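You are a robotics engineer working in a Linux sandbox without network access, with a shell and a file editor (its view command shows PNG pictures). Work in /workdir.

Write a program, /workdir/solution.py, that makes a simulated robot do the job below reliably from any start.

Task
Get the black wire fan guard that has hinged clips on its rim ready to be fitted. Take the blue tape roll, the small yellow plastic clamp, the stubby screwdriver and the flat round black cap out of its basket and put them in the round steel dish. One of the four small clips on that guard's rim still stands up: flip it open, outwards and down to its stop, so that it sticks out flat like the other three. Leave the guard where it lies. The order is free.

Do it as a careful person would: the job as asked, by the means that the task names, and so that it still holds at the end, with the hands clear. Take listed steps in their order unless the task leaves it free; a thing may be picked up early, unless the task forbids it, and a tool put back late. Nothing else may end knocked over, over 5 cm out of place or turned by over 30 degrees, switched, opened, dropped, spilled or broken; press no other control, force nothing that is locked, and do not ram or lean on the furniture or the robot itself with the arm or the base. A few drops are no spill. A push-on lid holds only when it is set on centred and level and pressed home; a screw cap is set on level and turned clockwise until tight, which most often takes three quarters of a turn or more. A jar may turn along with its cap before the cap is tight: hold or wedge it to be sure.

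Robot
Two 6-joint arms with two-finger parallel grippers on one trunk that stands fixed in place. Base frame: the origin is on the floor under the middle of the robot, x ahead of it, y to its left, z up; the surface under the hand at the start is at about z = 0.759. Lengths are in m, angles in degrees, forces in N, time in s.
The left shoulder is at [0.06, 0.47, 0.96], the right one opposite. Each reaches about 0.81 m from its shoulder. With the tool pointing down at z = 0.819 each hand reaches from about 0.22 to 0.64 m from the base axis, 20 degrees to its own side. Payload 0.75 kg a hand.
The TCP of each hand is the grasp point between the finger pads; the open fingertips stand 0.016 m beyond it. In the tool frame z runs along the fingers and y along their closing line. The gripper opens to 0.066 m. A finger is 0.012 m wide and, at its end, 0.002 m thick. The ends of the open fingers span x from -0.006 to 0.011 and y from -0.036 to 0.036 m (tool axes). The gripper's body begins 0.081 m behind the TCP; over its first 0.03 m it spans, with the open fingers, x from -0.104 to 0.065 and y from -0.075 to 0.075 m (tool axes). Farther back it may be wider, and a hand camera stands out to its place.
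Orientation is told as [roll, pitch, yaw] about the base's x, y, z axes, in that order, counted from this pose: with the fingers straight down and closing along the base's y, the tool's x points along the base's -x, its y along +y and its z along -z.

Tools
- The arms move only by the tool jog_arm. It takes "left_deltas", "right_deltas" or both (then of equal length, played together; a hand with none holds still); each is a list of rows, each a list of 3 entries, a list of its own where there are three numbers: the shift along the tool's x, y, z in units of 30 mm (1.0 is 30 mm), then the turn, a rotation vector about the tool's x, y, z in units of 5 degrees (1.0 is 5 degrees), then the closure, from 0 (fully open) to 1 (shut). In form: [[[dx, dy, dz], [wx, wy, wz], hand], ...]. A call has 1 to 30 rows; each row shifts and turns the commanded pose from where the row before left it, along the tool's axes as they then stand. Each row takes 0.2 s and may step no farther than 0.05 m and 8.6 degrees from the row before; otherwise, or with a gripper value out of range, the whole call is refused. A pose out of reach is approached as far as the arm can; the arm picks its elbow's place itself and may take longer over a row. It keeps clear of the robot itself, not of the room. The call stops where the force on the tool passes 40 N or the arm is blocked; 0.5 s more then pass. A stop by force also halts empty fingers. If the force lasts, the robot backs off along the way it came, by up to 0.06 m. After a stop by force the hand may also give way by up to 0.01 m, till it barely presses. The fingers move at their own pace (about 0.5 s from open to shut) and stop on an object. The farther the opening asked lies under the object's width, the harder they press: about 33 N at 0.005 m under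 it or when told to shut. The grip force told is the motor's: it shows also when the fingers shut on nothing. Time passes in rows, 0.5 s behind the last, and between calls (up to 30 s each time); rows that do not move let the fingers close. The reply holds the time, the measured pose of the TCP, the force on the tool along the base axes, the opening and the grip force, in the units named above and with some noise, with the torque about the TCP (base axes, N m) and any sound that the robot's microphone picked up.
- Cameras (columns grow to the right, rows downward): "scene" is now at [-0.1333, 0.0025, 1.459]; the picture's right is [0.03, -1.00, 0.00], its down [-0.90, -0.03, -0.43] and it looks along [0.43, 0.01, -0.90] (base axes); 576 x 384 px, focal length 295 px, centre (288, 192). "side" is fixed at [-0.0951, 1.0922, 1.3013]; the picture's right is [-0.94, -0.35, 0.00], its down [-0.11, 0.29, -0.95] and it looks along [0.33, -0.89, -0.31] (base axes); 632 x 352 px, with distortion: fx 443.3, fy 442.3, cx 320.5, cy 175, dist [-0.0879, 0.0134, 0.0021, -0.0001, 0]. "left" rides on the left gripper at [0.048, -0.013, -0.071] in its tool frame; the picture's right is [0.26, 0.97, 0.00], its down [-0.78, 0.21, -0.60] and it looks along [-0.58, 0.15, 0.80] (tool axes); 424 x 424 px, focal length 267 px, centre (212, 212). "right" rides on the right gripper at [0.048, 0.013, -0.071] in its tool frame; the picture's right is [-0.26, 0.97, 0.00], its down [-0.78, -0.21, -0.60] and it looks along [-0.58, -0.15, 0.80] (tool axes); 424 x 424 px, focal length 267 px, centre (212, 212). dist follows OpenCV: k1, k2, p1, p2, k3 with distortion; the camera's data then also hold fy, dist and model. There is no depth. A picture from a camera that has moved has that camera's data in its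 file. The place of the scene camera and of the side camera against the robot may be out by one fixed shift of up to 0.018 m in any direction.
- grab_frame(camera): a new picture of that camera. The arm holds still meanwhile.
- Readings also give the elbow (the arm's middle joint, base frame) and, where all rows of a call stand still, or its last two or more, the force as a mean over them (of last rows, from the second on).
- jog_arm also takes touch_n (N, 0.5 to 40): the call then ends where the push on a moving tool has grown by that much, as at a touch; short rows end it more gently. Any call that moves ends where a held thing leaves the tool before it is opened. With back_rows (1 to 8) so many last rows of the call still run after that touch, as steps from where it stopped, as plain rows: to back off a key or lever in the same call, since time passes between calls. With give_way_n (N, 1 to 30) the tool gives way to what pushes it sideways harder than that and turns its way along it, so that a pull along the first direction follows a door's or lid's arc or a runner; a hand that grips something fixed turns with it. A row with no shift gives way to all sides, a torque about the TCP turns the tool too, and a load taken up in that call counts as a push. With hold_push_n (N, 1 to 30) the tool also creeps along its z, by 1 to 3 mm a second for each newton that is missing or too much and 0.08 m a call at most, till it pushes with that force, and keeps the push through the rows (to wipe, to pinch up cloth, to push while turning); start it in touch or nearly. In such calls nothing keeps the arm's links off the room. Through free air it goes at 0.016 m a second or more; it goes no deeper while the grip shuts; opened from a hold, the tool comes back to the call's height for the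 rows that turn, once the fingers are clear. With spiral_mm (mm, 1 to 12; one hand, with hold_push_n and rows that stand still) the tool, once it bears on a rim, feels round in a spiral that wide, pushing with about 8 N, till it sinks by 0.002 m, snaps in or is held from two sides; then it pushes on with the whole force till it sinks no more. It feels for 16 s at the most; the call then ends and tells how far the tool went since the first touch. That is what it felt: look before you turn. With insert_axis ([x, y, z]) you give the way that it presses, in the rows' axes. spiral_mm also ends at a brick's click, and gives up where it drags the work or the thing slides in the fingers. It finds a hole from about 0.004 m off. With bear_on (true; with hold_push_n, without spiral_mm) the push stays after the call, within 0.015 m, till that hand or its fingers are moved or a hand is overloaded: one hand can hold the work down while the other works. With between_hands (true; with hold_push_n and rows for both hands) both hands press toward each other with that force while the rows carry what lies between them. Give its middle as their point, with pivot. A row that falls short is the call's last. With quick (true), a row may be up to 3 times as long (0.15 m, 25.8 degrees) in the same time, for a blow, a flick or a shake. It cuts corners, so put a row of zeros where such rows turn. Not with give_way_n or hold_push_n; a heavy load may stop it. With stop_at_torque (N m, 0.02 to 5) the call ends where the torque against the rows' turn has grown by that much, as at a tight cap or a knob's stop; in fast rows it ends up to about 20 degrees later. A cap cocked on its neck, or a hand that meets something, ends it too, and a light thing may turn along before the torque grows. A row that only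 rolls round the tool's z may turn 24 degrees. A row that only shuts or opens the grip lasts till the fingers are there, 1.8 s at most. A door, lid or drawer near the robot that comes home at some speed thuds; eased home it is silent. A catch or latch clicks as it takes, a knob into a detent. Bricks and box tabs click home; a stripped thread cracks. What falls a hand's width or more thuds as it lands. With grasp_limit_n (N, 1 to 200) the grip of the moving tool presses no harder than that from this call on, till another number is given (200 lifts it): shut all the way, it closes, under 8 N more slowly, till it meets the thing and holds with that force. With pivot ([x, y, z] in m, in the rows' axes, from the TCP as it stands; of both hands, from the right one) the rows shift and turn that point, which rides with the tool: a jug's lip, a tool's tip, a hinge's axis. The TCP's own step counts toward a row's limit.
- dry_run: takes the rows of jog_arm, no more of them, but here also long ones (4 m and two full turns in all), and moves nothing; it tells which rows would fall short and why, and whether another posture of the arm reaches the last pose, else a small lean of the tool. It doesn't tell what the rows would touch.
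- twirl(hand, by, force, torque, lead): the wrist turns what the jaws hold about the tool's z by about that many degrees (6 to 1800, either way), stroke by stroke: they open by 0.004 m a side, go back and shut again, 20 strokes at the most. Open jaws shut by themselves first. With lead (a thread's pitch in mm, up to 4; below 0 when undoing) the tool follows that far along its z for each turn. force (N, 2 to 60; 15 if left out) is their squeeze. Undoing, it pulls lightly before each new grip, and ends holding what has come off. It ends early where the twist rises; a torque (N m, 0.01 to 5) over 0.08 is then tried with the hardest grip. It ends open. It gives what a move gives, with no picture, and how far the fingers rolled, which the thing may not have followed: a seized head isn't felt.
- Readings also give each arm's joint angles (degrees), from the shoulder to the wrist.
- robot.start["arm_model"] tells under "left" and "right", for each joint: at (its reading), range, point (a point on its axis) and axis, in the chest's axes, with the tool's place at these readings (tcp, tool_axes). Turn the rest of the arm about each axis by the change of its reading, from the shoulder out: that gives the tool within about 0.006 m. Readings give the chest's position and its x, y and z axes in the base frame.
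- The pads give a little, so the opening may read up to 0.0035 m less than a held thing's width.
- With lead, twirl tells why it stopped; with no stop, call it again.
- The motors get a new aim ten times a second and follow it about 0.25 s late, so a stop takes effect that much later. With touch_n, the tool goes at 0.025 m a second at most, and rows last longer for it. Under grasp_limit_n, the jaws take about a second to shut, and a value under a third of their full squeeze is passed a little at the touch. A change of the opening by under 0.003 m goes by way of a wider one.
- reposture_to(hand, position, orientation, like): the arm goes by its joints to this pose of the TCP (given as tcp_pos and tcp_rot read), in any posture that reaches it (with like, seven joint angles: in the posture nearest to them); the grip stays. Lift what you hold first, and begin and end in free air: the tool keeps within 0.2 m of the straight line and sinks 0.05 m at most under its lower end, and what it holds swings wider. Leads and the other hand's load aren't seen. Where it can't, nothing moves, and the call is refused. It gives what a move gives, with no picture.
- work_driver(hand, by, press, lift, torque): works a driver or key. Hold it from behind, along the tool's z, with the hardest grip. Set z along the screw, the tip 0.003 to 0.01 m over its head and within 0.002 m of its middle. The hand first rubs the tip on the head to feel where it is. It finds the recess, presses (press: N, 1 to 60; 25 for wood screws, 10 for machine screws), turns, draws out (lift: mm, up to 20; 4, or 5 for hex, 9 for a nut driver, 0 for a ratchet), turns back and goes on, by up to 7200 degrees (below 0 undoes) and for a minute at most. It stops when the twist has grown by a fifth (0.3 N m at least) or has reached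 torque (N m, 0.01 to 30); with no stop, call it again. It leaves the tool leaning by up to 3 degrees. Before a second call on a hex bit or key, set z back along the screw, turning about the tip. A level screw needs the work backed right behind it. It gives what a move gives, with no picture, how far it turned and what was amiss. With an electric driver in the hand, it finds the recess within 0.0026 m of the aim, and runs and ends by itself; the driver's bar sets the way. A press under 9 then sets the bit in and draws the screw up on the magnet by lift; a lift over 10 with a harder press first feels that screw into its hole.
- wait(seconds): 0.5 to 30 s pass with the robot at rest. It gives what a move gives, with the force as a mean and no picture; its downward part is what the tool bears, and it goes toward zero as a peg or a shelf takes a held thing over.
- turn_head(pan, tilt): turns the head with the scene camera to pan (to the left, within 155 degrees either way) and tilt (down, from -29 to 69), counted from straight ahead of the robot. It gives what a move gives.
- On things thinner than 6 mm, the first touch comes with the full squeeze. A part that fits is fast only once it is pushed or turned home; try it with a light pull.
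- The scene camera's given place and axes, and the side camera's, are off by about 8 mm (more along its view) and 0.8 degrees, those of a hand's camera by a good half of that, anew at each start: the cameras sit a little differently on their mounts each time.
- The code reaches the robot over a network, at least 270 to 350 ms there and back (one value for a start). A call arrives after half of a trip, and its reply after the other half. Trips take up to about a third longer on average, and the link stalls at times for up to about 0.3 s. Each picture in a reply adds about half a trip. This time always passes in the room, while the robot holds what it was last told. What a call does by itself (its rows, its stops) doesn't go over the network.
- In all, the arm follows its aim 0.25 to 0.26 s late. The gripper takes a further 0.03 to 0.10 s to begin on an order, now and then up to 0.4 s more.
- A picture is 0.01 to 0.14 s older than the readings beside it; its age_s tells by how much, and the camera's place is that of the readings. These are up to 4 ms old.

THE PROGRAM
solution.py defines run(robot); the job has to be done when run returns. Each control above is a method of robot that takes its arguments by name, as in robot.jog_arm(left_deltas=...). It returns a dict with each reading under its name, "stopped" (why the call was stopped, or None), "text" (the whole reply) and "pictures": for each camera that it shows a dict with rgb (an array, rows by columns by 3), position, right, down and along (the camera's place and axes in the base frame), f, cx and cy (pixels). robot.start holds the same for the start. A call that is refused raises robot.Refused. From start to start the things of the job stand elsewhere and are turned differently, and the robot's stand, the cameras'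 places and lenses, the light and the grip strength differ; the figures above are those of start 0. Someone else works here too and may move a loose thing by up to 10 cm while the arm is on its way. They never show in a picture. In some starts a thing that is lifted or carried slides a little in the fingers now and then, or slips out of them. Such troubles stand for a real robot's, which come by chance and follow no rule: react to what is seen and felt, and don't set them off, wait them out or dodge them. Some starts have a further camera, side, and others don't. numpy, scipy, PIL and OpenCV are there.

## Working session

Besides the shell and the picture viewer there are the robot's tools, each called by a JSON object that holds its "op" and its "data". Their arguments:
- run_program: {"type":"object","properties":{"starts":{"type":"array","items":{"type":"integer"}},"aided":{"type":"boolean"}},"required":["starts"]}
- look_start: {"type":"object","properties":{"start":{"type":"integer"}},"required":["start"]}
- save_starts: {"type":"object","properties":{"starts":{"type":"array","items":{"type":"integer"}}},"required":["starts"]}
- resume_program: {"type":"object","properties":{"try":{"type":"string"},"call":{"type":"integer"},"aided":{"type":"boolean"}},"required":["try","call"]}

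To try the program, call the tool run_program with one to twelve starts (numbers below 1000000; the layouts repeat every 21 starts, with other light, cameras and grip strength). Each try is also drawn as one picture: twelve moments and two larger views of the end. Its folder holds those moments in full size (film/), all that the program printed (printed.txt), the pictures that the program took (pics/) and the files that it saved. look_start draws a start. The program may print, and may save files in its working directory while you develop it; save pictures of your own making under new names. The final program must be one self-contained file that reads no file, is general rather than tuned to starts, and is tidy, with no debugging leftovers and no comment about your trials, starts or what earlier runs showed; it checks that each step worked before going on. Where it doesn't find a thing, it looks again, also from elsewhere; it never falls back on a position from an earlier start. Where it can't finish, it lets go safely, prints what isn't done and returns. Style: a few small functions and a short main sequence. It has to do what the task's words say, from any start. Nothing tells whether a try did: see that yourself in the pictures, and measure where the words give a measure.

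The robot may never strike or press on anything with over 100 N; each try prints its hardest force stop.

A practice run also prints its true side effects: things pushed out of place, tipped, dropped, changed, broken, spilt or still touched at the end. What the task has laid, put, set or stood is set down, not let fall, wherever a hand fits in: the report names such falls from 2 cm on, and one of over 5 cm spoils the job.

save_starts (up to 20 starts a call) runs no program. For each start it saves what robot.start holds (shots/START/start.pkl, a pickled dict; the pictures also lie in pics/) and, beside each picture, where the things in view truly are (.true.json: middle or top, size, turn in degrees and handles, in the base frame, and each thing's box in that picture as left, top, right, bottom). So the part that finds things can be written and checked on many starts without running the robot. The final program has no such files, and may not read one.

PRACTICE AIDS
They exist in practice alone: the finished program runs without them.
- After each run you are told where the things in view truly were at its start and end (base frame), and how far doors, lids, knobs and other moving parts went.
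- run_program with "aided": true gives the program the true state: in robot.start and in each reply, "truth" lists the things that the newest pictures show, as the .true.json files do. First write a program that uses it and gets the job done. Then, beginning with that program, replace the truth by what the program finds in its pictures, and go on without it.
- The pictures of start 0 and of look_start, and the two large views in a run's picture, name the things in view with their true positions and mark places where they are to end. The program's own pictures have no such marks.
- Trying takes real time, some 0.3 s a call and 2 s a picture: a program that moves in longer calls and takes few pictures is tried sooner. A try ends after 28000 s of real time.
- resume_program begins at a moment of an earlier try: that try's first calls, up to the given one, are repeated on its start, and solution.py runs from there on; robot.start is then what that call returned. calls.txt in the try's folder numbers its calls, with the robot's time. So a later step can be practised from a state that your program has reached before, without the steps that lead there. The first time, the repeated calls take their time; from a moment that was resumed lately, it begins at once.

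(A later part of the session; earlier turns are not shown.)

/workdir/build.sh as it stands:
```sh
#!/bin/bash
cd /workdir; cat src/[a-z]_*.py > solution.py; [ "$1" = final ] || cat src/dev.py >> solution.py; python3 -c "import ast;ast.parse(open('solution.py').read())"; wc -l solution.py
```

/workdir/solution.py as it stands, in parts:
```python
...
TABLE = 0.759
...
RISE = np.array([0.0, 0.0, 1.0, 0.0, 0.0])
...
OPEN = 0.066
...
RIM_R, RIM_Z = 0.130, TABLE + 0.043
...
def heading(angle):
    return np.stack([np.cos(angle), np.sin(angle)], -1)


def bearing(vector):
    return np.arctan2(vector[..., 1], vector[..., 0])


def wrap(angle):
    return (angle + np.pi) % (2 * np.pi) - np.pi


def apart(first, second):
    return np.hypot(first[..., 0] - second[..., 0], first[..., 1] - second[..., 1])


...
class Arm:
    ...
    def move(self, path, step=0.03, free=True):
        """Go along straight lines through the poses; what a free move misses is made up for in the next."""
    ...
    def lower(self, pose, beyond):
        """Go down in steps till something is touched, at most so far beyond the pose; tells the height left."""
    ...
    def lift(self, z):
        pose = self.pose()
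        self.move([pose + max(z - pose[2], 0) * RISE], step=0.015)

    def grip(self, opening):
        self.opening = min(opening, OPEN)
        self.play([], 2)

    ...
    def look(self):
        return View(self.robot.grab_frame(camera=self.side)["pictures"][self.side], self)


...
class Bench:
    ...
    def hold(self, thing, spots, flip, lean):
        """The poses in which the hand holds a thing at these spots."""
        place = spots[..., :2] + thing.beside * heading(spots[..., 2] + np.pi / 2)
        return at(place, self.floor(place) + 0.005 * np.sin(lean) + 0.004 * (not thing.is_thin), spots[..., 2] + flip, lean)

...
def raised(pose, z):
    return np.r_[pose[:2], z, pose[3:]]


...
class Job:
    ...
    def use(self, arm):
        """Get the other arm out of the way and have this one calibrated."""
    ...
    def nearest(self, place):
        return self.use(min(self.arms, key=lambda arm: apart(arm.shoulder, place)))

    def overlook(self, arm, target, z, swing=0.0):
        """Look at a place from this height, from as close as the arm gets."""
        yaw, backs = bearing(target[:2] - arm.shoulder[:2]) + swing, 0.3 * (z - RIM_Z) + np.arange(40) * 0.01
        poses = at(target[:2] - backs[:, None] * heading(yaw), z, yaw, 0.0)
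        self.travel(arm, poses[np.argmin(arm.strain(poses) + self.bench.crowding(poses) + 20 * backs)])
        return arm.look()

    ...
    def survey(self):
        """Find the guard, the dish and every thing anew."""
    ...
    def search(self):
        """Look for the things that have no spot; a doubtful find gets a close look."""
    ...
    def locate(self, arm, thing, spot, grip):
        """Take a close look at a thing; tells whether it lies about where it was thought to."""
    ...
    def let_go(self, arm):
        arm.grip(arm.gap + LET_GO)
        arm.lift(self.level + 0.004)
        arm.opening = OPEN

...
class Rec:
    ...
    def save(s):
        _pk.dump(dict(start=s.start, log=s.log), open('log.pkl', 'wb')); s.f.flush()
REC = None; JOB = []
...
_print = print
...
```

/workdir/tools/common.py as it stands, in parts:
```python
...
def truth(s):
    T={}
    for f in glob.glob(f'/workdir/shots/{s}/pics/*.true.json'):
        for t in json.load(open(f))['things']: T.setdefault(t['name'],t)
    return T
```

```bash
cd /workdir && cat > src/exp3.py <<'EOF'
def run(robot):
    global REC
    robot = REC = Rec(robot)
    job = Job(robot); job.survey(); B = job.bench; th = B.things[2]; L = job.arms[0]
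    def state():
        L.look(); t = REC.truth['stubby screwdriver']
        return f"[t{t['tilt']:2d} dz{(t['centre'][2] - L.pose()[2]) * 1e3:+.0f} g{L.gap * 1e3:.1f}]"
    home = np.r_[B.guard + [-0.02, -0.215], -1.2]
    if apart(home, B.dish) < 0.15: home = np.r_[B.guard + [-0.09, -0.2], -0.6]
    for k, off in enumerate([0.006, 0.0, 0.011, 0.02, 0.006, -0.005, 0.0, 0.011, 0.02, 0.006, 0.0, 0.011, 0.02]):
        out = []
        try:
            flip = 0.0 if abs(wrap(th.spot[2] + 0.8)) < 1.7 else np.pi
            job.locate(job.use(L), th, th.spot, (flip, 0.0))
            flip = 0.0 if abs(wrap(th.spot[2] + 0.8)) < 1.7 else np.pi
            pose = B.hold(th, th.spot, flip, 0.0); pose[:2] += off * heading(th.spot[2])
            L.opening = 0.053; L.lower(pose, 0); L.grip(0.0); out.append(state())
            L.lift(TABLE + 0.03); out.append(state())
            L.lift(TABLE + 0.12); out.append(state())
            goal = B.hold(th, home, 0.0, 0.0)
            for d in (0.04, -0.03, 0.0):
                L.move([raised(goal + [0, d, 0, 0, 0], TABLE + 0.12)]); out.append(state())
            L.move([goal + 0.05 * RISE], step=0.012); out.append(state())
            L.move([goal + 0.002 * RISE], step=0.006, free=False)
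            job.let_go(L); th.spot = home + [0, 0, flip]
        except Trouble as e:
            out.append(str(e)[:60]); job.last_place = L.pose()
            L.opening = OPEN; L.lift(job.level + 0.01); th.spot = None; job.search()
        _print(off, ' '.join(out))
        if th.spot is None: break
    REC.save()
EOF
./build.sh && cat src/exp3.py >> solution.py
```

```text
1037 solution.py
```

{"op": "run_program", "data": {"starts": [9,12,16,2], "aided": true}}

```text
start 9: the program ran to its end; ended at 360 s after 228 calls; force stops 0; side effects: stubby driver was dropped, not set down; stubby screwdriver was let fall 6 cm into its place; picture: runs/011_start9/film.png
truly, at the start (base frame, m): base cap middle [0.45, 0.13, 0.768], turned -90.0 degrees; steel parts dish middle [0.471, -0.093, 0.78], turned 120.0 degrees; plain yoke clamp middle [0.37, 0.13, 0.767], turned -45.0 degrees; insulating tape middle [0.36, 0.21, 0.773], turned -90.0 degrees; stubby screwdriver middle [0.44, 0.21, 0.779], turned 0.0 degrees; left front guard clip middle [0.377, 0.049, 0.815], turned to 0.0 degrees (shut 0.0, open 90.0); right back guard clip middle [0.468, 0.311, 0.797], turned to 90.0 degrees (shut 0.0, open 90.0); left back guard clip middle [0.301, 0.272, 0.797], turned to 90.0 degrees (shut 0.0, open 90.0); rear fan guard middle [0.41, 0.18, 0.784], turned 0.0 degrees; right front guard clip middle [0.549, 0.145, 0.797], turned to 90.0 degrees (shut 0.0, open 90.0)
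truly, at the end (base frame, m): base cap middle [0.45, 0.13, 0.768], turned -90.0 degrees; steel parts dish middle [0.471, -0.093, 0.78], turned 120.0 degrees; plain yoke clamp middle [0.37, 0.13, 0.767], turned -45.0 degrees; insulating tape middle [0.355, 0.208, 0.774], turned -84.0 degrees; stubby screwdriver middle [0.367, -0.068, 0.775], turned -48.0 degrees; left front guard clip middle [0.377, 0.049, 0.815], turned to 0.0 degrees (shut 0.0, open 90.0); rear fan guard middle [0.41, 0.18, 0.784], turned 0.0 degrees; right front guard clip middle [0.549, 0.145, 0.797], turned to 90.0 degrees (shut 0.0, open 90.0); left back guard clip middle [0.3, 0.272, 0.797], turned to 90.0 degrees (shut 0.0, open 90.0); right back guard clip middle [0.468, 0.311, 0.797], turned to 90.0 degrees (shut 0.0, open 90.0); fan propeller middle [0.632, -0.651, 0.778], turned -90.0 degrees; motor screw middle [0.719, 0.147, 0.763], turned 93.0 degrees
truly, parts that move: left front guard clip turns from 0 (shut) to 90 (open) degrees: 0 at the start, 0 to 0 on the way, 0 at the end; right back guard clip turns from 0 (shut) to 90 (open) degrees: 90 at the start, 90 to 90 on the way, 90 at the end; left back guard clip turns from 0 (shut) to 90 (open) degrees: 90 at the start, 90 to 90 on the way, 90 at the end; right front guard clip turns from 0 (shut) to 90 (open) degrees: 90 at the start, 90 to 90 on the way, 90 at the end
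0.006 [t 1 dz+13 g32.6] [t 1 dz+14 g32.6] [t 6 dz+17 g31.3] [t 7 dz+17 g31.3] [t 6 dz+17 g31.3] [t 6 dz+17 g31.3] [t 6 dz+16 g31.3]
0.0 [t21 dz+12 g33.7] [t21 dz+13 g33.7] [t21 dz+13 g33.7] [t20 dz+12 g33.7] [t21 dz+13 g33.7] [t21 dz+13 g33.7] [t21 dz+12 g33.7]
0.011 [t20 dz+13 g32.0] [t21 dz+14 g32.0] [t20 dz+14 g32.0] [t20 dz+14 g32.0] [t20 dz+13 g32.0] [t20 dz+14 g32.0] [t20 dz+12 g32.0]
0.02 [t19 dz+11 g27.5] [t20 dz+11 g27.5] the left arm stopped: stopped in row 8 (left hand): the held
0.006 [t 0 dz+9 g0.0] [t 0 dz-12 g0.0] [t 0 dz-105 g0.0] [t 0 dz-101 g0.0] [t 0 dz-103 g0.0] a pose is out of the left arm's reach
-0.005 [t 0 dz+9 g0.0] [t 0 dz-14 g0.0] [t 0 dz-104 g0.0] [t 0 dz-102 g0.0] [t 0 dz-102 g0.0] [t 0 dz-102 g0.0] [t 0 dz-41 g0.0]
0.0 a pose is out of the left arm's reach
0.011 [t 0 dz+9 g0.0] [t 0 dz-13 g0.0] [t 0 dz-104 g0.0] [t 0 dz-103 g0.0] [t 0 dz-102 g0.0] [t 0 dz-102 g0.0] [t 0 dz-40 g0.0]
0.02 a pose is out of the left arm's reach
0.006 [t 0 dz+9 g0.0] [t 0 dz-13 g0.0] [t 0 dz-103 g0.0] [t 0 dz-100 g0.0] [t 0 dz-103 g0.0] [t 0 dz-102 g0.0] [t 0 dz-42 g0.0]
0.0 a pose is out of the left arm's reach
0.011 [t 0 dz+10 g0.0] [t 0 dz-11 g0.0] [t 0 dz-104 g0.0] [t 0 dz-103 g0.0] [t 0 dz-99 g0.0] [t 0 dz-101 g0.0] [t 0 dz-42 g0.0]
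0.02 a pose is out of the left arm's reach

start 12: the program ran to its end; ended at 441 s after 305 calls; force stops 0; side effects: stubby screwdriver was let fall 5 cm into its place; picture: runs/011_start12/film.png
truly, at the start (base frame, m): base cap middle [0.45, 0.18, 0.768], turned -90.0 degrees; steel parts dish middle [0.48, -0.035, 0.78], turned 47.0 degrees; plain yoke clamp middle [0.37, 0.18, 0.767], turned -45.0 degrees; insulating tape middle [0.36, 0.26, 0.773], turned -90.0 degrees; stubby screwdriver middle [0.44, 0.26, 0.779], turned 0.0 degrees; left front guard clip middle [0.377, 0.099, 0.815], turned to 0.0 degrees (shut 0.0, open 90.0); right back guard clip middle [0.468, 0.361, 0.797], turned to 90.0 degrees (shut 0.0, open 90.0); left back guard clip middle [0.3, 0.322, 0.797], turned to 90.0 degrees (shut 0.0, open 90.0); rear fan guard middle [0.41, 0.23, 0.784], turned 0.0 degrees
truly, at the end (base frame, m): base cap middle [0.45, 0.18, 0.768], turned -90.0 degrees; steel parts dish middle [0.48, -0.035, 0.78], turned 47.0 degrees; plain yoke clamp middle [0.37, 0.18, 0.767], turned -45.0 degrees; insulating tape middle [0.359, 0.26, 0.773], turned -89.0 degrees; stubby screwdriver middle [0.357, -0.001, 0.775], turned -36.0 degrees; left front guard clip middle [0.378, 0.099, 0.815], turned to 0.0 degrees (shut 0.0, open 90.0); rear fan guard middle [0.41, 0.231, 0.784], turned 0.0 degrees; left back guard clip middle [0.3, 0.322, 0.797], turned to 90.0 degrees (shut 0.0, open 90.0); fan propeller middle [0.632, -0.601, 0.778], turned -90.0 degrees
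truly, parts that move: left front guard clip turns from 0 (shut) to 90 (open) degrees: 0 at the start, 0 to 0 on the way, 0 at the end; right back guard clip turns from 0 (shut) to 90 (open) degrees: 90 at the start, 90 to 90 on the way, 90 at the end; left back guard clip turns from 0 (shut) to 90 (open) degrees: 90 at the start, 90 to 90 on the way, 90 at the end; right front guard clip turns from 0 (shut) to 90 (open) degrees: 90 at the start, 90 to 90 on the way, 90 at the end; meter switch turns from 0 (shut) to 90 (open) degrees: 0 at the start, 0 to 0 on the way, 0 at the end
0.006 [t 0 dz+13 g33.0] [t 0 dz+15 g32.7] [t 0 dz+14 g32.7] [t 2 dz+15 g32.7] [t 2 dz+14 g32.7] [t 2 dz+15 g32.4] [t 2 dz+15 g32.7]
0.0 [t 0 dz+13 g33.6] [t 0 dz+13 g33.6] [t 0 dz+13 g33.6] [t 0 dz+13 g33.6] [t 0 dz+13 g33.6] [t 1 dz+12 g33.6] [t 0 dz+12 g33.6]
0.011 [t 0 dz+13 g32.7] [t 1 dz+13 g32.7] [t 1 dz+13 g32.7] [t 0 dz+13 g32.7] [t 0 dz+13 g32.7] [t 0 dz+13 g32.7] [t 1 dz+13 g32.7]
0.02 [t 0 dz+12 g28.5] [t 0 dz+13 g28.5] [t 0 dz+13 g28.5] [t 0 dz+13 g28.2] [t 0 dz+13 g28.2] [t 0 dz+13 g28.2] [t 0 dz+13 g28.2]
0.006 [t 0 dz+13 g33.0] [t 0 dz+13 g33.0] [t 0 dz+14 g33.0] [t 1 dz+14 g33.0] [t 0 dz+13 g33.0] [t 1 dz+13 g33.0] [t 1 dz+14 g33.0]
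-0.005 [t 0 dz+13 g33.0] [t 0 dz+14 g33.0] [t 1 dz+13 g33.0] [t 0 dz+13 g33.0] [t 0 dz+14 g33.0] [t 1 dz+15 g33.0] [t 0 dz+14 g33.0]
0.0 [t 1 dz+13 g33.9] [t 1 dz+13 g33.9] the left arm stopped: stopped in row 7 (left hand): the held
0.011 [t22 dz+9 g0.0] [t22 dz-13 g0.0] [t22 dz-103 g0.0] [t22 dz-103 g0.0] [t22 dz-103 g0.0] [t22 dz-101 g0.0] [t22 dz-41 g0.0]
0.02 [t17 dz+13 g27.6] [t17 dz+13 g27.6] [t17 dz+14 g27.6] [t17 dz+13 g27.6] [t17 dz+14 g27.6] [t17 dz+13 g27.6] [t17 dz+13 g27.6]
0.006 [t20 dz+12 g33.0] [t20 dz+12 g33.0] [t20 dz+12 g33.0] [t20 dz+13 g33.0] [t20 dz+12 g33.0] [t20 dz+12 g33.0] [t20 dz+11 g33.0]
0.0 [t19 dz+12 g33.6] [t20 dz+12 g33.6] [t19 dz+12 g33.6] [t19 dz+12 g33.6] [t20 dz+11 g33.6] [t20 dz+11 g33.6] [t19 dz+11 g33.6]
0.011 [t21 dz+11 g32.4] [t21 dz+12 g32.4] [t21 dz+13 g32.4] [t21 dz+12 g32.4] [t21 dz+12 g32.4] [t22 dz+13 g32.4] [t21 dz+11 g32.4]
0.02 [t19 dz+11 g27.9] [t19 dz+12 g27.9] the left arm stopped: stopped in row 8 (left hand): the held

start 16: the program ran to its end; ended at 203 s after 132 calls; force stops 0; side effects: stubby driver was dropped, not set down; stubby screwdriver was let fall 10 cm into its place; picture: runs/011_start16/film.png
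truly, at the start (base frame, m): base cap middle [0.45, 0.13, 0.768], turned -90.0 degrees; steel parts dish middle [0.393, -0.161, 0.78], turned 166.0 degrees; plain yoke clamp middle [0.37, 0.13, 0.767], turned -45.0 degrees; insulating tape middle [0.36, 0.21, 0.773], turned -90.0 degrees; stubby screwdriver middle [0.44, 0.21, 0.779], turned 0.0 degrees; left front guard clip middle [0.377, 0.049, 0.815], turned to 0.0 degrees (shut 0.0, open 90.0); left back guard clip middle [0.3, 0.272, 0.797], turned to 90.0 degrees (shut 0.0, open 90.0); rear fan guard middle [0.41, 0.18, 0.784], turned 0.0 degrees; right back guard clip middle [0.468, 0.311, 0.797], turned to 90.0 degrees (shut 0.0, open 90.0); right front guard clip middle [0.549, 0.145, 0.797], turned to 90.0 degrees (shut 0.0, open 90.0)
truly, at the end (base frame, m): base cap middle [0.452, 0.132, 0.768], turned -89.0 degrees; steel parts dish middle [0.393, -0.161, 0.78], turned 166.0 degrees; plain yoke clamp middle [0.373, 0.129, 0.767], turned -43.0 degrees; insulating tape middle [0.353, 0.208, 0.775], turned -69.0 degrees; stubby screwdriver middle [0.378, 0.021, 0.773], turned -21.0 degrees; left front guard clip middle [0.384, 0.05, 0.815], turned to 0.0 degrees (shut 0.0, open 90.0); rear fan guard middle [0.412, 0.182, 0.784], turned 2.0 degrees; left back guard clip middle [0.299, 0.269, 0.797], turned to 90.0 degrees (shut 0.0, open 90.0); right front guard clip middle [0.552, 0.152, 0.797], turned to 90.0 degrees (shut 0.0, open 90.0); right back guard clip middle [0.465, 0.314, 0.797], turned to 90.0 degrees (shut 0.0, open 90.0); fan propeller middle [0.632, -0.651, 0.778], turned -90.0 degrees
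truly, parts that move: left front guard clip turns from 0 (shut) to 90 (open) degrees: 0 at the start, 0 to 0 on the way, 0 at the end; left back guard clip turns from 0 (shut) to 90 (open) degrees: 90 at the start, 90 to 90 on the way, 90 at the end; right back guard clip turns from 0 (shut) to 90 (open) degrees: 90 at the start, 90 to 90 on the way, 90 at the end; right front guard clip turns from 0 (shut) to 90 (open) degrees: 90 at the start, 90 to 90 on the way, 90 at the end; meter switch turns from 0 (shut) to 90 (open) degrees: 0 at the start, 0 to 0 on the way, 0 at the end
0.006 [t 0 dz+13 g33.2] [t 0 dz+13 g33.2] [t 0 dz+14 g33.0] [t 1 dz+13 g33.0] a pose is out of the left arm's reach
0.0 [t100 dz+5 g0.0] [t100 dz-14 g0.0] [t100 dz-107 g0.0] [t100 dz-103 g0.0] a pose is out of the left arm's reach
0.011 the stubby screwdriver is not where it was
0.02 the stubby screwdriver is not where it was
0.006 [t100 dz+6 g0.0] [t100 dz-15 g0.0] [t100 dz-106 g0.0] [t100 dz-107 g0.0] a pose is out of the left arm's reach
-0.005 the stubby screwdriver is not where it was
0.0 the stubby screwdriver is not where it was
0.011 the stubby screwdriver is not where it was
0.02 the stubby screwdriver is not where it was
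0.006 the stubby screwdriver is not where it was
0.0 [t100 dz+7 g0.0] [t100 dz-15 g0.0] [t100 dz-105 g0.0] [t100 dz-104 g0.0] a pose is out of the left arm's reach
0.011 [t100 dz+4 g0.0] [t100 dz-17 g0.0] [t100 dz-106 g0.0] [t100 dz-104 g0.0] a pose is out of the left arm's reach
0.02 [t100 dz+6 g0.0] [t100 dz-15 g0.0] [t100 dz-106 g0.0] [t100 dz-105 g0.0] a pose is out of the left arm's reach

start 2: the program ran to its end; ended at 362 s after 253 calls; force stops 0; side effects: stubby driver on the floor; picture: runs/011_start2/film.png
truly, at the start (base frame, m): base cap middle [0.45, 0.13, 0.768], turned -90.0 degrees; steel parts dish middle [0.461, -0.11, 0.78], turned 13.0 degrees; plain yoke clamp middle [0.37, 0.13, 0.767], turned -45.0 degrees; insulating tape middle [0.36, 0.21, 0.773], turned -90.0 degrees; stubby screwdriver middle [0.44, 0.21, 0.779], turned 0.0 degrees; left front guard clip middle [0.377, 0.049, 0.815], turned to 0.0 degrees (shut 0.0, open 90.0); left back guard clip middle [0.3, 0.272, 0.797], turned to 90.0 degrees (shut 0.0, open 90.0); rear fan guard middle [0.41, 0.18, 0.784], turned 0.0 degrees; right back guard clip middle [0.468, 0.311, 0.797], turned to 90.0 degrees (shut 0.0, open 90.0); right front guard clip middle [0.549, 0.145, 0.797], turned to 90.0 degrees (shut 0.0, open 90.0)
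truly, at the end (base frame, m): base cap middle [0.45, 0.117, 0.768], turned -90.0 degrees; steel parts dish middle [0.461, -0.11, 0.78], turned 13.0 degrees; plain yoke clamp middle [0.37, 0.12, 0.766], turned -45.0 degrees; insulating tape middle [0.36, 0.194, 0.774], turned -76.0 degrees; stubby screwdriver middle [0.2, -0.201, 0.016], turned 113.0 degrees; left front guard clip middle [0.375, 0.032, 0.815], turned to 0.0 degrees (shut 0.0, open 90.0); rear fan guard middle [0.412, 0.162, 0.784], turned -2.0 degrees; right front guard clip middle [0.549, 0.123, 0.797], turned to 90.0 degrees (shut 0.0, open 90.0); fan propeller middle [0.632, -0.651, 0.778], turned -90.0 degrees
truly, parts that move: left front guard clip turns from 0 (shut) to 90 (open) degrees: 0 at the start, 0 to 0 on the way, 0 at the end; left back guard clip turns from 0 (shut) to 90 (open) degrees: 90 at the start, 90 to 90 on the way, 90 at the end; right back guard clip turns from 0 (shut) to 90 (open) degrees: 90 at the start, 90 to 90 on the way, 90 at the end; right front guard clip turns from 0 (shut) to 90 (open) degrees: 90 at the start, 90 to 90 on the way, 90 at the end; meter switch turns from 0 (shut) to 90 (open) degrees: 0 at the start, 0 to 0 on the way, 0 at the end
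0.006 [t 3 dz+12 g31.8] [t 3 dz+12 g31.8] [t 3 dz+12 g31.8] [t 4 dz+12 g31.8] [t 3 dz+13 g31.8] [t 4 dz+13 g31.8] [t 3 dz+13 g31.8]
0.0 [t 4 dz+13 g32.2] [t 4 dz+14 g32.2] [t 4 dz+14 g32.2] [t 4 dz+13 g32.2] [t 3 dz+14 g32.2] [t 4 dz+13 g32.2] [t 3 dz+13 g32.2]
0.011 [t 1 dz+14 g31.8] [t 1 dz+14 g31.8] [t 1 dz+14 g31.8] [t 1 dz+13 g31.8] [t 0 dz+14 g31.8] [t 2 dz+13 g31.8] [t 1 dz+13 g31.8]
0.02 [t 2 dz+14 g28.0] [t 2 dz+14 g28.0] [t 2 dz+13 g28.0] [t 2 dz+13 g28.0] [t 1 dz+14 g28.0] [t 3 dz+13 g28.0] [t 2 dz+13 g28.0]
0.006 [t 1 dz+14 g32.2] [t 1 dz+13 g32.2] [t 1 dz+14 g32.2] [t 1 dz+13 g32.2] [t 1 dz+14 g32.2] [t 2 dz+13 g32.2] [t 1 dz+14 g32.2]
-0.005 [t 1 dz+14 g32.2] [t 1 dz+13 g32.2] [t 1 dz+13 g32.2] [t 1 dz+14 g32.2] [t 1 dz+12 g32.2] [t 1 dz+13 g32.2] [t 1 dz+14 g32.2]
0.0 [t 1 dz+12 g32.8] [t 1 dz+12 g32.8] the left arm stopped: stopped in row 8 (left hand): the held
0.011 [t 0 dz-752 g0.0] [t 0 dz-772 g0.0] [t 0 dz-864 g0.0] [t 0 dz-860 g0.0] [t 0 dz-867 g0.0] [t 0 dz-854 g0.0] [t 0 dz-802 g0.0]
0.02 the stubby screwdriver is not where it was
0.006 [t 0 dz-752 g0.0] [t 0 dz-772 g0.0] [t 0 dz-862 g0.0] [t 0 dz-863 g0.0] [t 0 dz-864 g0.0] [t 0 dz-851 g0.0] [t 0 dz-803 g0.0]
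0.0 the stubby screwdriver is not where it was
0.011 [t 0 dz-752 g0.0] [t 0 dz-774 g0.0] [t 0 dz-862 g0.0] [t 0 dz-862 g0.0] [t 0 dz-864 g0.0] [t 0 dz-855 g0.0] [t 0 dz-802 g0.0]
0.02 the stubby screwdriver is not where it was
```

```bash
cd /workdir && cat > src/exp3.py <<'EOF'
def run(robot):
    global REC
    robot = REC = Rec(robot)
    job = Job(robot); job.survey(); B = job.bench; th = B.things[2]; L = job.nearest(B.guard)
    ahead = bearing(B.guard - L.shoulder[:2])
    def state():
        L.look(); t = REC.truth['stubby screwdriver']; h = np.array(t['handles'][0]); c = np.array(t['centre'])
        return f"[p{np.degrees(np.arcsin(np.clip((h[2] - c[2]) / 0.026, -1, 1))):.0f} dz{(h[2] - L.pose()[2]) * 1e3:+.0f} g{L.gap * 1e3:.1f}]"
    home = th.spot.copy(); phase = int(B.dish[0] * 1e3) % 3
    for k in range(15):
        off = [0.0, 0.005, 0.010][(k + phase) % 3]; out = []
        try:
            for _ in range(3):
                flip = 0.0 if abs(wrap(th.spot[2] - ahead)) < 1.57 else np.pi
                if job.locate(job.use(L), th, th.spot, (flip, 0.0)): break
            pose = B.hold(th, th.spot, flip, 0.0); pose[:2] += off * heading(th.spot[2])
            L.opening = 0.053; L.lower(pose, 0); L.grip(0.0); out.append(state())
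            L.lift(RIM_Z + 0.05)
            L.move([np.r_[B.guard - 0.02, RIM_Z + 0.05, ahead - 0.6, 0.0]]); out.append(state())
            goal = B.hold(th, home, 0.0 if abs(wrap(home[2] - flip - ahead + flip)) < 1.7 else np.pi, 0.0); 
            spot = np.r_[home[:2], goal[3] - flip]; goal[:2] += off * heading(spot[2])
            L.move([raised(goal, RIM_Z + 0.05)]); out.append(state())
            L.move([goal + 0.003 * RISE], step=0.008, free=False)
            job.let_go(L); th.spot = spot
        except Trouble as e:
            out.append(str(e)[:41] + ('LEFT' if 'left the tool' in str(e) else '')); job.last_place = L.pose()
            L.opening = OPEN; L.lift(job.level + 0.01)
            v = job.overlook(L, B.guard, 0.93); t = REC.truth['stubby screwdriver']; y = np.radians(t['yaw'])
            th.spot = np.r_[np.array(t['centre'][:2]) + B.guard - REC.truth['rear fan guard']['centre'][:2] - 0.0235 * heading(y), y]
        _print(off, ' '.join(out))
    REC.save()
EOF
./build.sh && cat src/exp3.py >> solution.py
```

```text
1037 solution.py
```

{"op": "run_program", "data": {"starts": [2,6,9,12,16,18], "aided": true}}

```text
start 2: the program ran to its end; ended at 467 s after 270 calls; force stops 0; side effects: none; picture: runs/012_start2/film.png
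truly, at the start (base frame, m): base cap middle [0.45, 0.13, 0.768], turned -90.0 degrees; steel parts dish middle [0.461, -0.11, 0.78], turned 13.0 degrees; plain yoke clamp middle [0.37, 0.13, 0.767], turned -45.0 degrees; insulating tape middle [0.36, 0.21, 0.773], turned -90.0 degrees; stubby screwdriver middle [0.44, 0.21, 0.779], turned 0.0 degrees; left front guard clip middle [0.377, 0.049, 0.815], turned to 0.0 degrees (shut 0.0, open 90.0); left back guard clip middle [0.3, 0.272, 0.797], turned to 90.0 degrees (shut 0.0, open 90.0); rear fan guard middle [0.41, 0.18, 0.784], turned 0.0 degrees; right back guard clip middle [0.468, 0.311, 0.797], turned to 90.0 degrees (shut 0.0, open 90.0); right front guard clip middle [0.549, 0.145, 0.797], turned to 90.0 degrees (shut 0.0, open 90.0)
truly, at the end (base frame, m): base cap middle [0.445, 0.114, 0.768], turned -93.0 degrees; steel parts dish middle [0.461, -0.11, 0.78], turned 13.0 degrees; plain yoke clamp middle [0.366, 0.117, 0.767], turned -48.0 degrees; insulating tape middle [0.361, 0.198, 0.773], turned -93.0 degrees; stubby screwdriver middle [0.438, 0.214, 0.779], turned 1.0 degrees; left front guard clip middle [0.37, 0.038, 0.815], turned to 0.0 degrees (shut 0.0, open 90.0); rear fan guard middle [0.409, 0.167, 0.784], turned -3.0 degrees; right front guard clip middle [0.546, 0.124, 0.797], turned to 90.0 degrees (shut 0.0, open 90.0); front end shield middle [0.79, 0.251, 0.772], turned -38.0 degrees; worn bearing middle [0.777, 0.342, 0.763], turned -90.0 degrees; fan propeller middle [0.632, -0.651, 0.778], turned -90.0 degrees
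truly, parts that move: left front guard clip turns from 0 (shut) to 90 (open) degrees: 0 at the start, 0 to 0 on the way, 0 at the end; left back guard clip turns from 0 (shut) to 90 (open) degrees: 90 at the start, 90 to 90 on the way, 90 at the end; right back guard clip turns from 0 (shut) to 90 (open) degrees: 90 at the start, 90 to 90 on the way, 90 at the end; right front guard clip turns from 0 (shut) to 90 (open) degrees: 90 at the start, 90 to 90 on the way, 90 at the end; meter switch turns from 0 (shut) to 90 (open) degrees: 0 at the start, 0 to 0 on the way, 0 at the end
0.01 [p0 dz+12 g31.6] [p0 dz+12 g31.6] [p-2 dz+12 g31.6]
0.0 [p-2 dz+12 g32.2] [p-2 dz+12 g32.2] [p0 dz+12 g32.2]
0.005 [p0 dz+12 g32.0] [p0 dz+12 g32.0] [p0 dz+12 g32.0]
0.01 [p-2 dz+12 g31.6] [p0 dz+13 g31.6] [p0 dz+12 g31.6]
0.0 [p0 dz+12 g32.2] [p-2 dz+12 g32.2] [p0 dz+12 g32.2]
0.005 [p0 dz+12 g32.2] [p-2 dz+12 g32.2] [p0 dz+12 g32.2]
0.01 [p2 dz+13 g31.6] [p0 dz+13 g31.2] [p2 dz+13 g31.2]
0.0 [p0 dz+12 g32.4] [p2 dz+13 g32.4] [p0 dz+12 g32.4]
0.005 [p0 dz+12 g32.0] [p0 dz+13 g31.6] [p0 dz+13 g31.6]
0.01 [p2 dz+13 g31.6] [p2 dz+13 g31.6] [p2 dz+12 g31.6]
0.0 [p0 dz+12 g32.2] [p2 dz+14 g32.0] [p0 dz+13 g32.0]
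0.005 [p2 dz+12 g32.4] [p33 dz+11 g33.4] [p33 dz+10 g33.4]
0.01 [p0 dz+11 g31.8] [p2 dz+12 g31.8] [p2 dz+12 g31.8]
0.0 [p2 dz+12 g32.4] [p0 dz+12 g32.2] [p0 dz+12 g32.2]
0.005 [p0 dz+11 g32.0] [p0 dz+12 g32.0] [p2 dz+12 g32.0]

start 6: the program ran to its end; ended at 406 s after 265 calls; force stops 0; side effects: none; picture: runs/012_start6/film.png
truly, at the start (base frame, m): base cap middle [0.4, -0.12, 0.768], turned -90.0 degrees; steel parts dish middle [0.401, -0.419, 0.78], turned 49.0 degrees; plain yoke clamp middle [0.32, -0.12, 0.767], turned -45.0 degrees; insulating tape middle [0.31, -0.04, 0.773], turned -90.0 degrees; stubby screwdriver middle [0.39, -0.04, 0.779], turned 0.0 degrees; left front guard clip middle [0.327, -0.201, 0.815], turned to 0.0 degrees (shut 0.0, open 90.0); right back guard clip middle [0.418, 0.061, 0.797], turned to 90.0 degrees (shut 0.0, open 90.0); left back guard clip middle [0.25, 0.022, 0.797], turned to 90.0 degrees (shut 0.0, open 90.0); rear fan guard middle [0.36, -0.07, 0.784], turned 0.0 degrees; long self-tapping screw middle [0.629, -0.091, 0.763], turned -154.0 degrees; motor screw middle [0.669, -0.103, 0.763], turned 93.0 degrees; worn bearing middle [0.727, 0.092, 0.763], turned -90.0 degrees; front end shield middle [0.74, 0.001, 0.772], turned -38.0 degrees
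truly, at the end (base frame, m): base cap middle [0.4, -0.121, 0.768], turned -90.0 degrees; steel parts dish middle [0.401, -0.419, 0.78], turned 49.0 degrees; plain yoke clamp middle [0.32, -0.122, 0.767], turned -45.0 degrees; insulating tape middle [0.31, -0.042, 0.773], turned -90.0 degrees; stubby screwdriver middle [0.391, -0.047, 0.779], turned 0.0 degrees; left front guard clip middle [0.327, -0.202, 0.815], turned to 0.0 degrees (shut 0.0, open 90.0); rear fan guard middle [0.36, -0.071, 0.784], turned 0.0 degrees; right back guard clip middle [0.419, 0.058, 0.797], turned to 90.0 degrees (shut 0.0, open 90.0); right front guard clip middle [0.499, -0.107, 0.797], turned to 90.0 degrees (shut 0.0, open 90.0); long self-tapping screw middle [0.629, -0.091, 0.763], turned -154.0 degrees; motor screw middle [0.669, -0.103, 0.763], turned 93.0 degrees; front end shield middle [0.74, 0.001, 0.772], turned -38.0 degrees; worn bearing middle [0.727, 0.092, 0.763], turned -90.0 degrees; fibre spacer middle [0.77, -0.115, 0.761], turned -115.0 degrees; motor cover middle [0.6, 0.749, 0.813], turned -90.0 degrees
truly, parts that move: left front guard clip turns from 0 (shut) to 90 (open) degrees: 0 at the start, 0 to 0 on the way, 0 at the end; right back guard clip turns from 0 (shut) to 90 (open) degrees: 90 at the start, 90 to 90 on the way, 90 at the end; left back guard clip turns from 0 (shut) to 90 (open) degrees: 90 at the start, 90 to 90 on the way, 90 at the end; meter switch turns from 0 (shut) to 90 (open) degrees: 0 at the start, 0 to 0 on the way, 0 at the end; right front guard clip turns from 0 (shut) to 90 (open) degrees: 90 at the start, 90 to 90 on the way, 90 at the end
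0.01 [p0 dz+11 g33.0] [p-2 dz+11 g33.0] [p-2 dz+11 g33.0]
0.0 [p-2 dz+11 g34.2] [p-2 dz+10 g34.2] [p2 dz+12 g33.6]
0.005 [p-2 dz+11 g33.9] [p-2 dz+11 g33.9] [p0 dz+11 g33.9]
0.01 [p0 dz+11 g33.0] [p-2 dz+11 g33.0] [p0 dz+12 g33.3]
0.0 [p-2 dz+9 g34.6] [p-2 dz+9 g34.6] [p-2 dz+9 g34.6]
0.005 [p0 dz+12 g33.3] [p-2 dz+12 g33.3] [p-2 dz+12 g33.3]
0.01 [p0 dz+11 g33.0] [p-2 dz+11 g32.3] [p0 dz+12 g32.0]
0.0 [p-2 dz+14 g32.6] [p-2 dz+14 g32.6] [p0 dz+15 g32.6]
0.005 [p-2 dz+15 g32.3] [p-2 dz+16 g32.3] [p-2 dz+15 g32.3]
0.01 [p-2 dz+13 g32.3] [p-2 dz+13 g32.3] [p0 dz+13 g32.3]
0.0 [p-2 dz+13 g33.6] [p-2 dz+14 g33.3] [p-2 dz+13 g33.3]
0.005 [p-2 dz+12 g33.3] [p-2 dz+11 g33.3] [p-2 dz+12 g33.3]
0.01 [p0 dz+13 g33.0] [p-2 dz+12 g32.6] [p-2 dz+13 g32.6]
0.0 [p0 dz+11 g34.2] [p0 dz+12 g33.9] [p0 dz+12 g33.9]
0.005 [p0 dz+13 g33.3] [p-2 dz+11 g33.3] [p-2 dz+12 g33.3]

start 9: the program ran to its end; ended at 493 s after 269 calls; force stops 0; side effects: none; picture: runs/012_start9/film.png
truly, at the start (base frame, m): base cap middle [0.45, 0.13, 0.768], turned -90.0 degrees; steel parts dish middle [0.471, -0.093, 0.78], turned 120.0 degrees; plain yoke clamp middle [0.37, 0.13, 0.767], turned -45.0 degrees; insulating tape middle [0.36, 0.21, 0.773], turned -90.0 degrees; stubby screwdriver middle [0.44, 0.21, 0.779], turned 0.0 degrees; left front guard clip middle [0.377, 0.049, 0.815], turned to 0.0 degrees (shut 0.0, open 90.0); right back guard clip middle [0.468, 0.311, 0.797], turned to 90.0 degrees (shut 0.0, open 90.0); left back guard clip middle [0.301, 0.272, 0.797], turned to 90.0 degrees (shut 0.0, open 90.0); rear fan guard middle [0.41, 0.18, 0.784], turned 0.0 degrees; right front guard clip middle [0.549, 0.145, 0.797], turned to 90.0 degrees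 (shut 0.0, open 90.0)
truly, at the end (base frame, m): base cap middle [0.45, 0.131, 0.768], turned -89.0 degrees; steel parts dish middle [0.471, -0.093, 0.78], turned 120.0 degrees; plain yoke clamp middle [0.37, 0.13, 0.767], turned -44.0 degrees; insulating tape middle [0.342, 0.197, 0.776], turned -78.0 degrees; stubby screwdriver middle [0.441, 0.211, 0.779], turned 1.0 degrees; left front guard clip middle [0.379, 0.05, 0.815], turned to 0.0 degrees (shut 0.0, open 90.0); rear fan guard middle [0.409, 0.181, 0.784], turned 1.0 degrees; right back guard clip middle [0.465, 0.312, 0.797], turned to 90.0 degrees (shut 0.0, open 90.0); left back guard clip middle [0.298, 0.271, 0.797], turned to 90.0 degrees (shut 0.0, open 90.0); right front guard clip middle [0.548, 0.148, 0.797], turned to 90.0 degrees (shut 0.0, open 90.0); long self-tapping screw middle [0.679, 0.159, 0.763], turned -154.0 degrees; motor screw middle [0.719, 0.147, 0.763], turned 93.0 degrees; front end shield middle [0.79, 0.251, 0.772], turned -38.0 degrees; worn bearing middle [0.777, 0.342, 0.763], turned -90.0 degrees; fan propeller middle [0.632, -0.651, 0.778], turned -90.0 degrees
truly, parts that move: left front guard clip turns from 0 (shut) to 90 (open) degrees: 0 at the start, 0 to 0 on the way, 0 at the end; right back guard clip turns from 0 (shut) to 90 (open) degrees: 90 at the start, 90 to 90 on the way, 90 at the end; left back guard clip turns from 0 (shut) to 90 (open) degrees: 90 at the start, 90 to 90 on the way, 90 at the end; right front guard clip turns from 0 (shut) to 90 (open) degrees: 90 at the start, 90 to 90 on the way, 90 at the end
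0.005 [p0 dz+13 g32.6] [p90 dz+14 g33.0] [p90 dz+14 g33.0]
0.01 [p16 dz+14 g32.3] [p13 dz+14 g32.3] [p16 dz+15 g32.0]
0.0 [p2 dz+14 g33.7] [p0 dz+13 g33.7] [p0 dz+13 g33.7]
0.005 [p2 dz+14 g33.0] [p0 dz+14 g32.6] [p2 dz+15 g32.6]
0.01 [p2 dz+12 g32.6] [p2 dz+13 g32.6] [p0 dz+13 g32.6]
0.0 [p2 dz+15 g33.3] [p2 dz+16 g32.6] [p2 dz+15 g32.6]
0.005 [p0 dz+14 g32.6] [p0 dz+14 g32.6] [p0 dz+14 g32.6]
0.01 [p0 dz+13 g32.6] [p0 dz+14 g32.6] [p2 dz+16 g31.6]
0.0 [p0 dz+15 g33.0] the left arm stopped: stopped in row 1 (lLEFT
0.005 [p0 dz+13 g32.6] [p0 dz+13 g32.6] [p0 dz+13 g32.6]
0.01 [p0 dz+12 g32.0] [p0 dz+12 g32.0] [p0 dz+13 g32.0]
0.0 [p0 dz+12 g33.7] [p-2 dz+11 g33.7] [p2 dz+14 g32.6]
0.005 [p0 dz+12 g33.0] [p-2 dz+16 g31.3] [p-4 dz+15 g31.6]
0.01 [p0 dz+13 g32.6] [p-2 dz+16 g30.9] [p0 dz+18 g30.3]
0.0 [p0 dz+12 g33.3] [p0 dz+12 g33.3] [p-2 dz+12 g33.3]

start 12: the program ran to its end; ended at 465 s after 270 calls; force stops 0; side effects: none; picture: runs/012_start12/film.png
truly, at the start (base frame, m): base cap middle [0.45, 0.18, 0.768], turned -90.0 degrees; steel parts dish middle [0.48, -0.035, 0.78], turned 47.0 degrees; plain yoke clamp middle [0.37, 0.18, 0.767], turned -45.0 degrees; insulating tape middle [0.36, 0.26, 0.773], turned -90.0 degrees; stubby screwdriver middle [0.44, 0.26, 0.779], turned 0.0 degrees; left front guard clip middle [0.377, 0.099, 0.815], turned to 0.0 degrees (shut 0.0, open 90.0); right back guard clip middle [0.468, 0.361, 0.797], turned to 90.0 degrees (shut 0.0, open 90.0); left back guard clip middle [0.3, 0.322, 0.797], turned to 90.0 degrees (shut 0.0, open 90.0); rear fan guard middle [0.41, 0.23, 0.784], turned 0.0 degrees
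truly, at the end (base frame, m): base cap middle [0.45, 0.18, 0.768], turned -90.0 degrees; steel parts dish middle [0.48, -0.035, 0.78], turned 47.0 degrees; plain yoke clamp middle [0.37, 0.179, 0.767], turned -44.0 degrees; insulating tape middle [0.357, 0.258, 0.774], turned -83.0 degrees; stubby screwdriver middle [0.439, 0.258, 0.779], turned 2.0 degrees; left front guard clip middle [0.378, 0.098, 0.815], turned to 0.0 degrees (shut 0.0, open 90.0); rear fan guard middle [0.41, 0.229, 0.784], turned 0.0 degrees; left back guard clip middle [0.3, 0.32, 0.797], turned to 90.0 degrees (shut 0.0, open 90.0); long self-tapping screw middle [0.679, 0.21, 0.763], turned -154.0 degrees; front end shield middle [0.79, 0.301, 0.772], turned -38.0 degrees; worn bearing middle [0.777, 0.392, 0.763], turned -90.0 degrees; fan propeller middle [0.632, -0.601, 0.778], turned -90.0 degrees
truly, parts that move: left front guard clip turns from 0 (shut) to 90 (open) degrees: 0 at the start, 0 to 0 on the way, 0 at the end; right back guard clip turns from 0 (shut) to 90 (open) degrees: 90 at the start, 90 to 90 on the way, 90 at the end; left back guard clip turns from 0 (shut) to 90 (open) degrees: 90 at the start, 90 to 90 on the way, 90 at the end; right front guard clip turns from 0 (shut) to 90 (open) degrees: 90 at the start, 90 to 90 on the way, 90 at the end; meter switch turns from 0 (shut) to 90 (open) degrees: 0 at the start, 0 to 0 on the way, 0 at the end
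0.005 [p0 dz+12 g33.0] [p0 dz+12 g33.0] [p0 dz+12 g33.0]
0.01 [p-2 dz+13 g31.8] [p0 dz+13 g31.8] [p0 dz+14 g31.5]
0.0 [p-2 dz+12 g32.7] [p0 dz+12 g32.7] [p-2 dz+12 g32.7]
0.005 [p0 dz+13 g32.4] [p0 dz+13 g32.4] [p-2 dz+13 g32.4]
0.01 [p0 dz+12 g32.1] [p0 dz+13 g32.1] [p-2 dz+12 g32.1]
0.0 [p0 dz+13 g32.7] [p2 dz+13 g32.7] [p0 dz+13 g32.7]
0.005 [p0 dz+12 g32.7] [p-2 dz+12 g32.7] [p2 dz+14 g31.8]
0.01 [p0 dz+13 g32.1] [p38 dz+14 g33.3] [p38 dz+14 g33.3]
0.0 [p0 dz+12 g32.7] [p2 dz+15 g31.8] [p2 dz+15 g31.8]
0.005 [p0 dz+12 g33.0] [p0 dz+12 g33.0] [p-2 dz+12 g33.0]
0.01 [p0 dz+13 g32.1] [p0 dz+14 g31.5] [p-2 dz+14 g31.5]
0.0 [p0 dz+12 g33.0] [p0 dz+12 g33.0] [p-2 dz+12 g33.0]
0.005 [p0 dz+12 g32.4] [p0 dz+13 g32.4] [p0 dz+13 g32.4]
0.01 [p0 dz+12 g32.1] [p0 dz+13 g32.1] [p0 dz+13 g32.1]
0.0 [p0 dz+12 g32.7] [p0 dz+12 g32.7] [p0 dz+13 g32.7]

start 16: the program ran to its end; ended at 478 s after 277 calls; force stops 0; side effects: none; picture: runs/012_start16/film.png
truly, at the start (base frame, m): base cap middle [0.45, 0.13, 0.768], turned -90.0 degrees; steel parts dish middle [0.393, -0.161, 0.78], turned 166.0 degrees; plain yoke clamp middle [0.37, 0.13, 0.767], turned -45.0 degrees; insulating tape middle [0.36, 0.21, 0.773], turned -90.0 degrees; stubby screwdriver middle [0.44, 0.21, 0.779], turned 0.0 degrees; left front guard clip middle [0.377, 0.049, 0.815], turned to 0.0 degrees (shut 0.0, open 90.0); left back guard clip middle [0.3, 0.272, 0.797], turned to 90.0 degrees (shut 0.0, open 90.0); rear fan guard middle [0.41, 0.18, 0.784], turned 0.0 degrees; right back guard clip middle [0.468, 0.311, 0.797], turned to 90.0 degrees (shut 0.0, open 90.0); right front guard clip middle [0.549, 0.145, 0.797], turned to 90.0 degrees (shut 0.0, open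 90.0)
truly, at the end (base frame, m): base cap middle [0.45, 0.133, 0.768], turned -89.0 degrees; steel parts dish middle [0.393, -0.161, 0.78], turned 166.0 degrees; plain yoke clamp middle [0.37, 0.13, 0.767], turned -44.0 degrees; insulating tape middle [0.355, 0.205, 0.773], turned -77.0 degrees; stubby screwdriver middle [0.391, 0.2, 0.785], turned -174.0 degrees; left front guard clip middle [0.379, 0.05, 0.815], turned to 0.0 degrees (shut 0.0, open 90.0); rear fan guard middle [0.409, 0.182, 0.784], turned 1.0 degrees; right back guard clip middle [0.464, 0.313, 0.797], turned to 90.0 degrees (shut 0.0, open 90.0); right front guard clip middle [0.548, 0.15, 0.797], turned to 90.0 degrees (shut 0.0, open 90.0); left back guard clip middle [0.297, 0.271, 0.797], turned to 90.0 degrees (shut 0.0, open 90.0); front end shield middle [0.79, 0.251, 0.772], turned -38.0 degrees; worn bearing middle [0.777, 0.342, 0.763], turned -90.0 degrees; fan propeller middle [0.632, -0.651, 0.778], turned -90.0 degrees
truly, parts that move: left front guard clip turns from 0 (shut) to 90 (open) degrees: 0 at the start, 0 to 0 on the way, 0 at the end; left back guard clip turns from 0 (shut) to 90 (open) degrees: 90 at the start, 90 to 90 on the way, 90 at the end; right back guard clip turns from 0 (shut) to 90 (open) degrees: 90 at the start, 90 to 90 on the way, 90 at the end; right front guard clip turns from 0 (shut) to 90 (open) degrees: 90 at the start, 90 to 90 on the way, 90 at the end; meter switch turns from 0 (shut) to 90 (open) degrees: 0 at the start, 0 to 0 on the way, 0 at the end
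0.01 [p0 dz+13 g32.6] [p11 dz-73 g0.0] the left arm stopped: stopped in row 1 (lLEFT
0.0 [p11 dz+14 g29.5] [p9 dz+13 g29.5] [p11 dz+13 g29.5]
0.005 [p-7 dz+16 g29.0] [p-9 dz+15 g29.0] [p-7 dz+16 g29.0]
0.01 [p-20 dz+20 g28.2] [p-23 dz+19 g28.2] [p-23 dz+19 g28.2]
0.0 [p-23 dz+17 g29.7] [p-23 dz+17 g29.7] [p-25 dz+17 g29.7]
0.005 [p-25 dz+18 g29.0] [p-25 dz+18 g29.0] [p-20 dz+18 g28.6]
0.01 [p-7 dz+16 g28.2] [p35 dz+14 g29.7] [p35 dz+13 g29.7]
0.0 [p-9 dz+13 g29.7] [p-9 dz+14 g29.7] [p-9 dz+13 g29.7]
0.005 [p-7 dz+14 g29.0] [p-7 dz+15 g29.0] [p-7 dz+14 g29.0]
0.01 [p-7 dz+13 g28.6] [p-7 dz+14 g28.6] [p-7 dz+14 g28.6]
0.0 [p-7 dz+15 g29.0] [p-2 dz+17 g28.4] [p-2 dz+17 g28.4]
0.005 [p-7 dz+15 g29.0] [p-9 dz+15 g29.0] [p-7 dz+15 g29.0]
0.01 [p-7 dz+14 g28.6] [p-7 dz+15 g28.4] [p-7 dz+15 g28.4]
0.0 [p-7 dz+17 g28.4] [p-7 dz+17 g28.4] [p-7 dz+17 g28.4]
0.005 [p-7 dz+15 g29.0] [p44 dz+11 g30.4] [p41 dz+10 g30.4]

start 18: the program ran to its end; ended at 491 s after 270 calls; force stops 0; side effects: none; picture: runs/012_start18/film.png
truly, at the start (base frame, m): base cap middle [0.45, 0.08, 0.768], turned -90.0 degrees; steel parts dish middle [0.358, -0.114, 0.78], turned -96.0 degrees; plain yoke clamp middle [0.37, 0.08, 0.767], turned -45.0 degrees; insulating tape middle [0.36, 0.16, 0.773], turned -90.0 degrees; stubby screwdriver middle [0.44, 0.16, 0.779], turned 0.0 degrees; left front guard clip middle [0.377, -0.001, 0.815], turned to 0.0 degrees (shut 0.0, open 90.0); left back guard clip middle [0.3, 0.222, 0.797], turned to 90.0 degrees (shut 0.0, open 90.0); right back guard clip middle [0.468, 0.261, 0.797], turned to 90.0 degrees (shut 0.0, open 90.0); rear fan guard middle [0.41, 0.13, 0.784], turned 0.0 degrees; right front guard clip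 middle [0.549, 0.095, 0.797], turned to 90.0 degrees (shut 0.0, open 90.0)
truly, at the end (base frame, m): base cap middle [0.451, 0.082, 0.768], turned -89.0 degrees; steel parts dish middle [0.358, -0.114, 0.78], turned -96.0 degrees; plain yoke clamp middle [0.37, 0.081, 0.767], turned -44.0 degrees; insulating tape middle [0.359, 0.161, 0.773], turned -89.0 degrees; stubby screwdriver middle [0.443, 0.162, 0.779], turned 0.0 degrees; left front guard clip middle [0.38, 0.0, 0.815], turned to 0.0 degrees (shut 0.0, open 90.0); rear fan guard middle [0.41, 0.132, 0.784], turned 1.0 degrees; right back guard clip middle [0.465, 0.263, 0.797], turned to 90.0 degrees (shut 0.0, open 90.0); left back guard clip middle [0.299, 0.221, 0.797], turned to 90.0 degrees (shut 0.0, open 90.0); right front guard clip middle [0.549, 0.1, 0.797], turned to 90.0 degrees (shut 0.0, open 90.0); long self-tapping screw middle [0.679, 0.11, 0.763], turned -154.0 degrees; front end shield middle [0.79, 0.201, 0.772], turned -38.0 degrees; worn bearing middle [0.777, 0.292, 0.763], turned -90.0 degrees; fibre spacer middle [0.82, 0.085, 0.761], turned -115.0 degrees
truly, parts that move: left front guard clip turns from 0 (shut) to 90 (open) degrees: 0 at the start, 0 to 0 on the way, 0 at the end; left back guard clip turns from 0 (shut) to 90 (open) degrees: 90 at the start, 90 to 90 on the way, 90 at the end; right back guard clip turns from 0 (shut) to 90 (open) degrees: 90 at the start, 90 to 90 on the way, 90 at the end; right front guard clip turns from 0 (shut) to 90 (open) degrees: 90 at the start, 90 to 90 on the way, 90 at the end; meter switch turns from 0 (shut) to 90 (open) degrees: 0 at the start, 0 to 0 on the way, 0 at the end
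0.005 [p0 dz+12 g33.1] [p-2 dz+12 g33.1] [p0 dz+12 g33.1]
0.01 [p-2 dz+11 g32.3] [p-2 dz+12 g32.3] [p0 dz+12 g32.3]
0.0 [p-2 dz+12 g33.6] [p-2 dz+12 g33.6] [p-2 dz+11 g33.6]
0.005 [p0 dz+15 g32.3] [p0 dz+15 g32.3] [p0 dz+15 g32.3]
0.01 [p0 dz+11 g31.9] [p-2 dz+12 g31.9] [p0 dz+12 g31.9]
0.0 [p0 dz+12 g33.8] [p-2 dz+12 g33.8] [p0 dz+12 g33.8]
0.005 [p0 dz+12 g33.0] [p0 dz+13 g33.0] [p0 dz+12 g33.1]
0.01 [p-2 dz+13 g32.1] [p0 dz+13 g31.9] [p0 dz+14 g31.9]
0.0 [p0 dz+13 g33.4] [p-2 dz+13 g33.4] [p-2 dz+13 g33.4]
0.005 [p0 dz+13 g32.7] [p0 dz+14 g32.7] [p0 dz+14 g32.7]
0.01 [p0 dz+11 g32.5] [p-2 dz+11 g32.5] [p0 dz+12 g32.5]
0.0 [p0 dz+13 g34.0] [p-2 dz+13 g34.0] [p0 dz+13 g34.0]
0.005 [p0 dz+11 g33.1] [p-2 dz+11 g33.1] [p-2 dz+11 g33.1]
0.01 [p0 dz+13 g32.4] [p-2 dz+13 g32.4] [p-2 dz+13 g32.4]
0.0 [p0 dz+13 g33.1] [p0 dz+14 g33.1] [p0 dz+12 g33.1]
```

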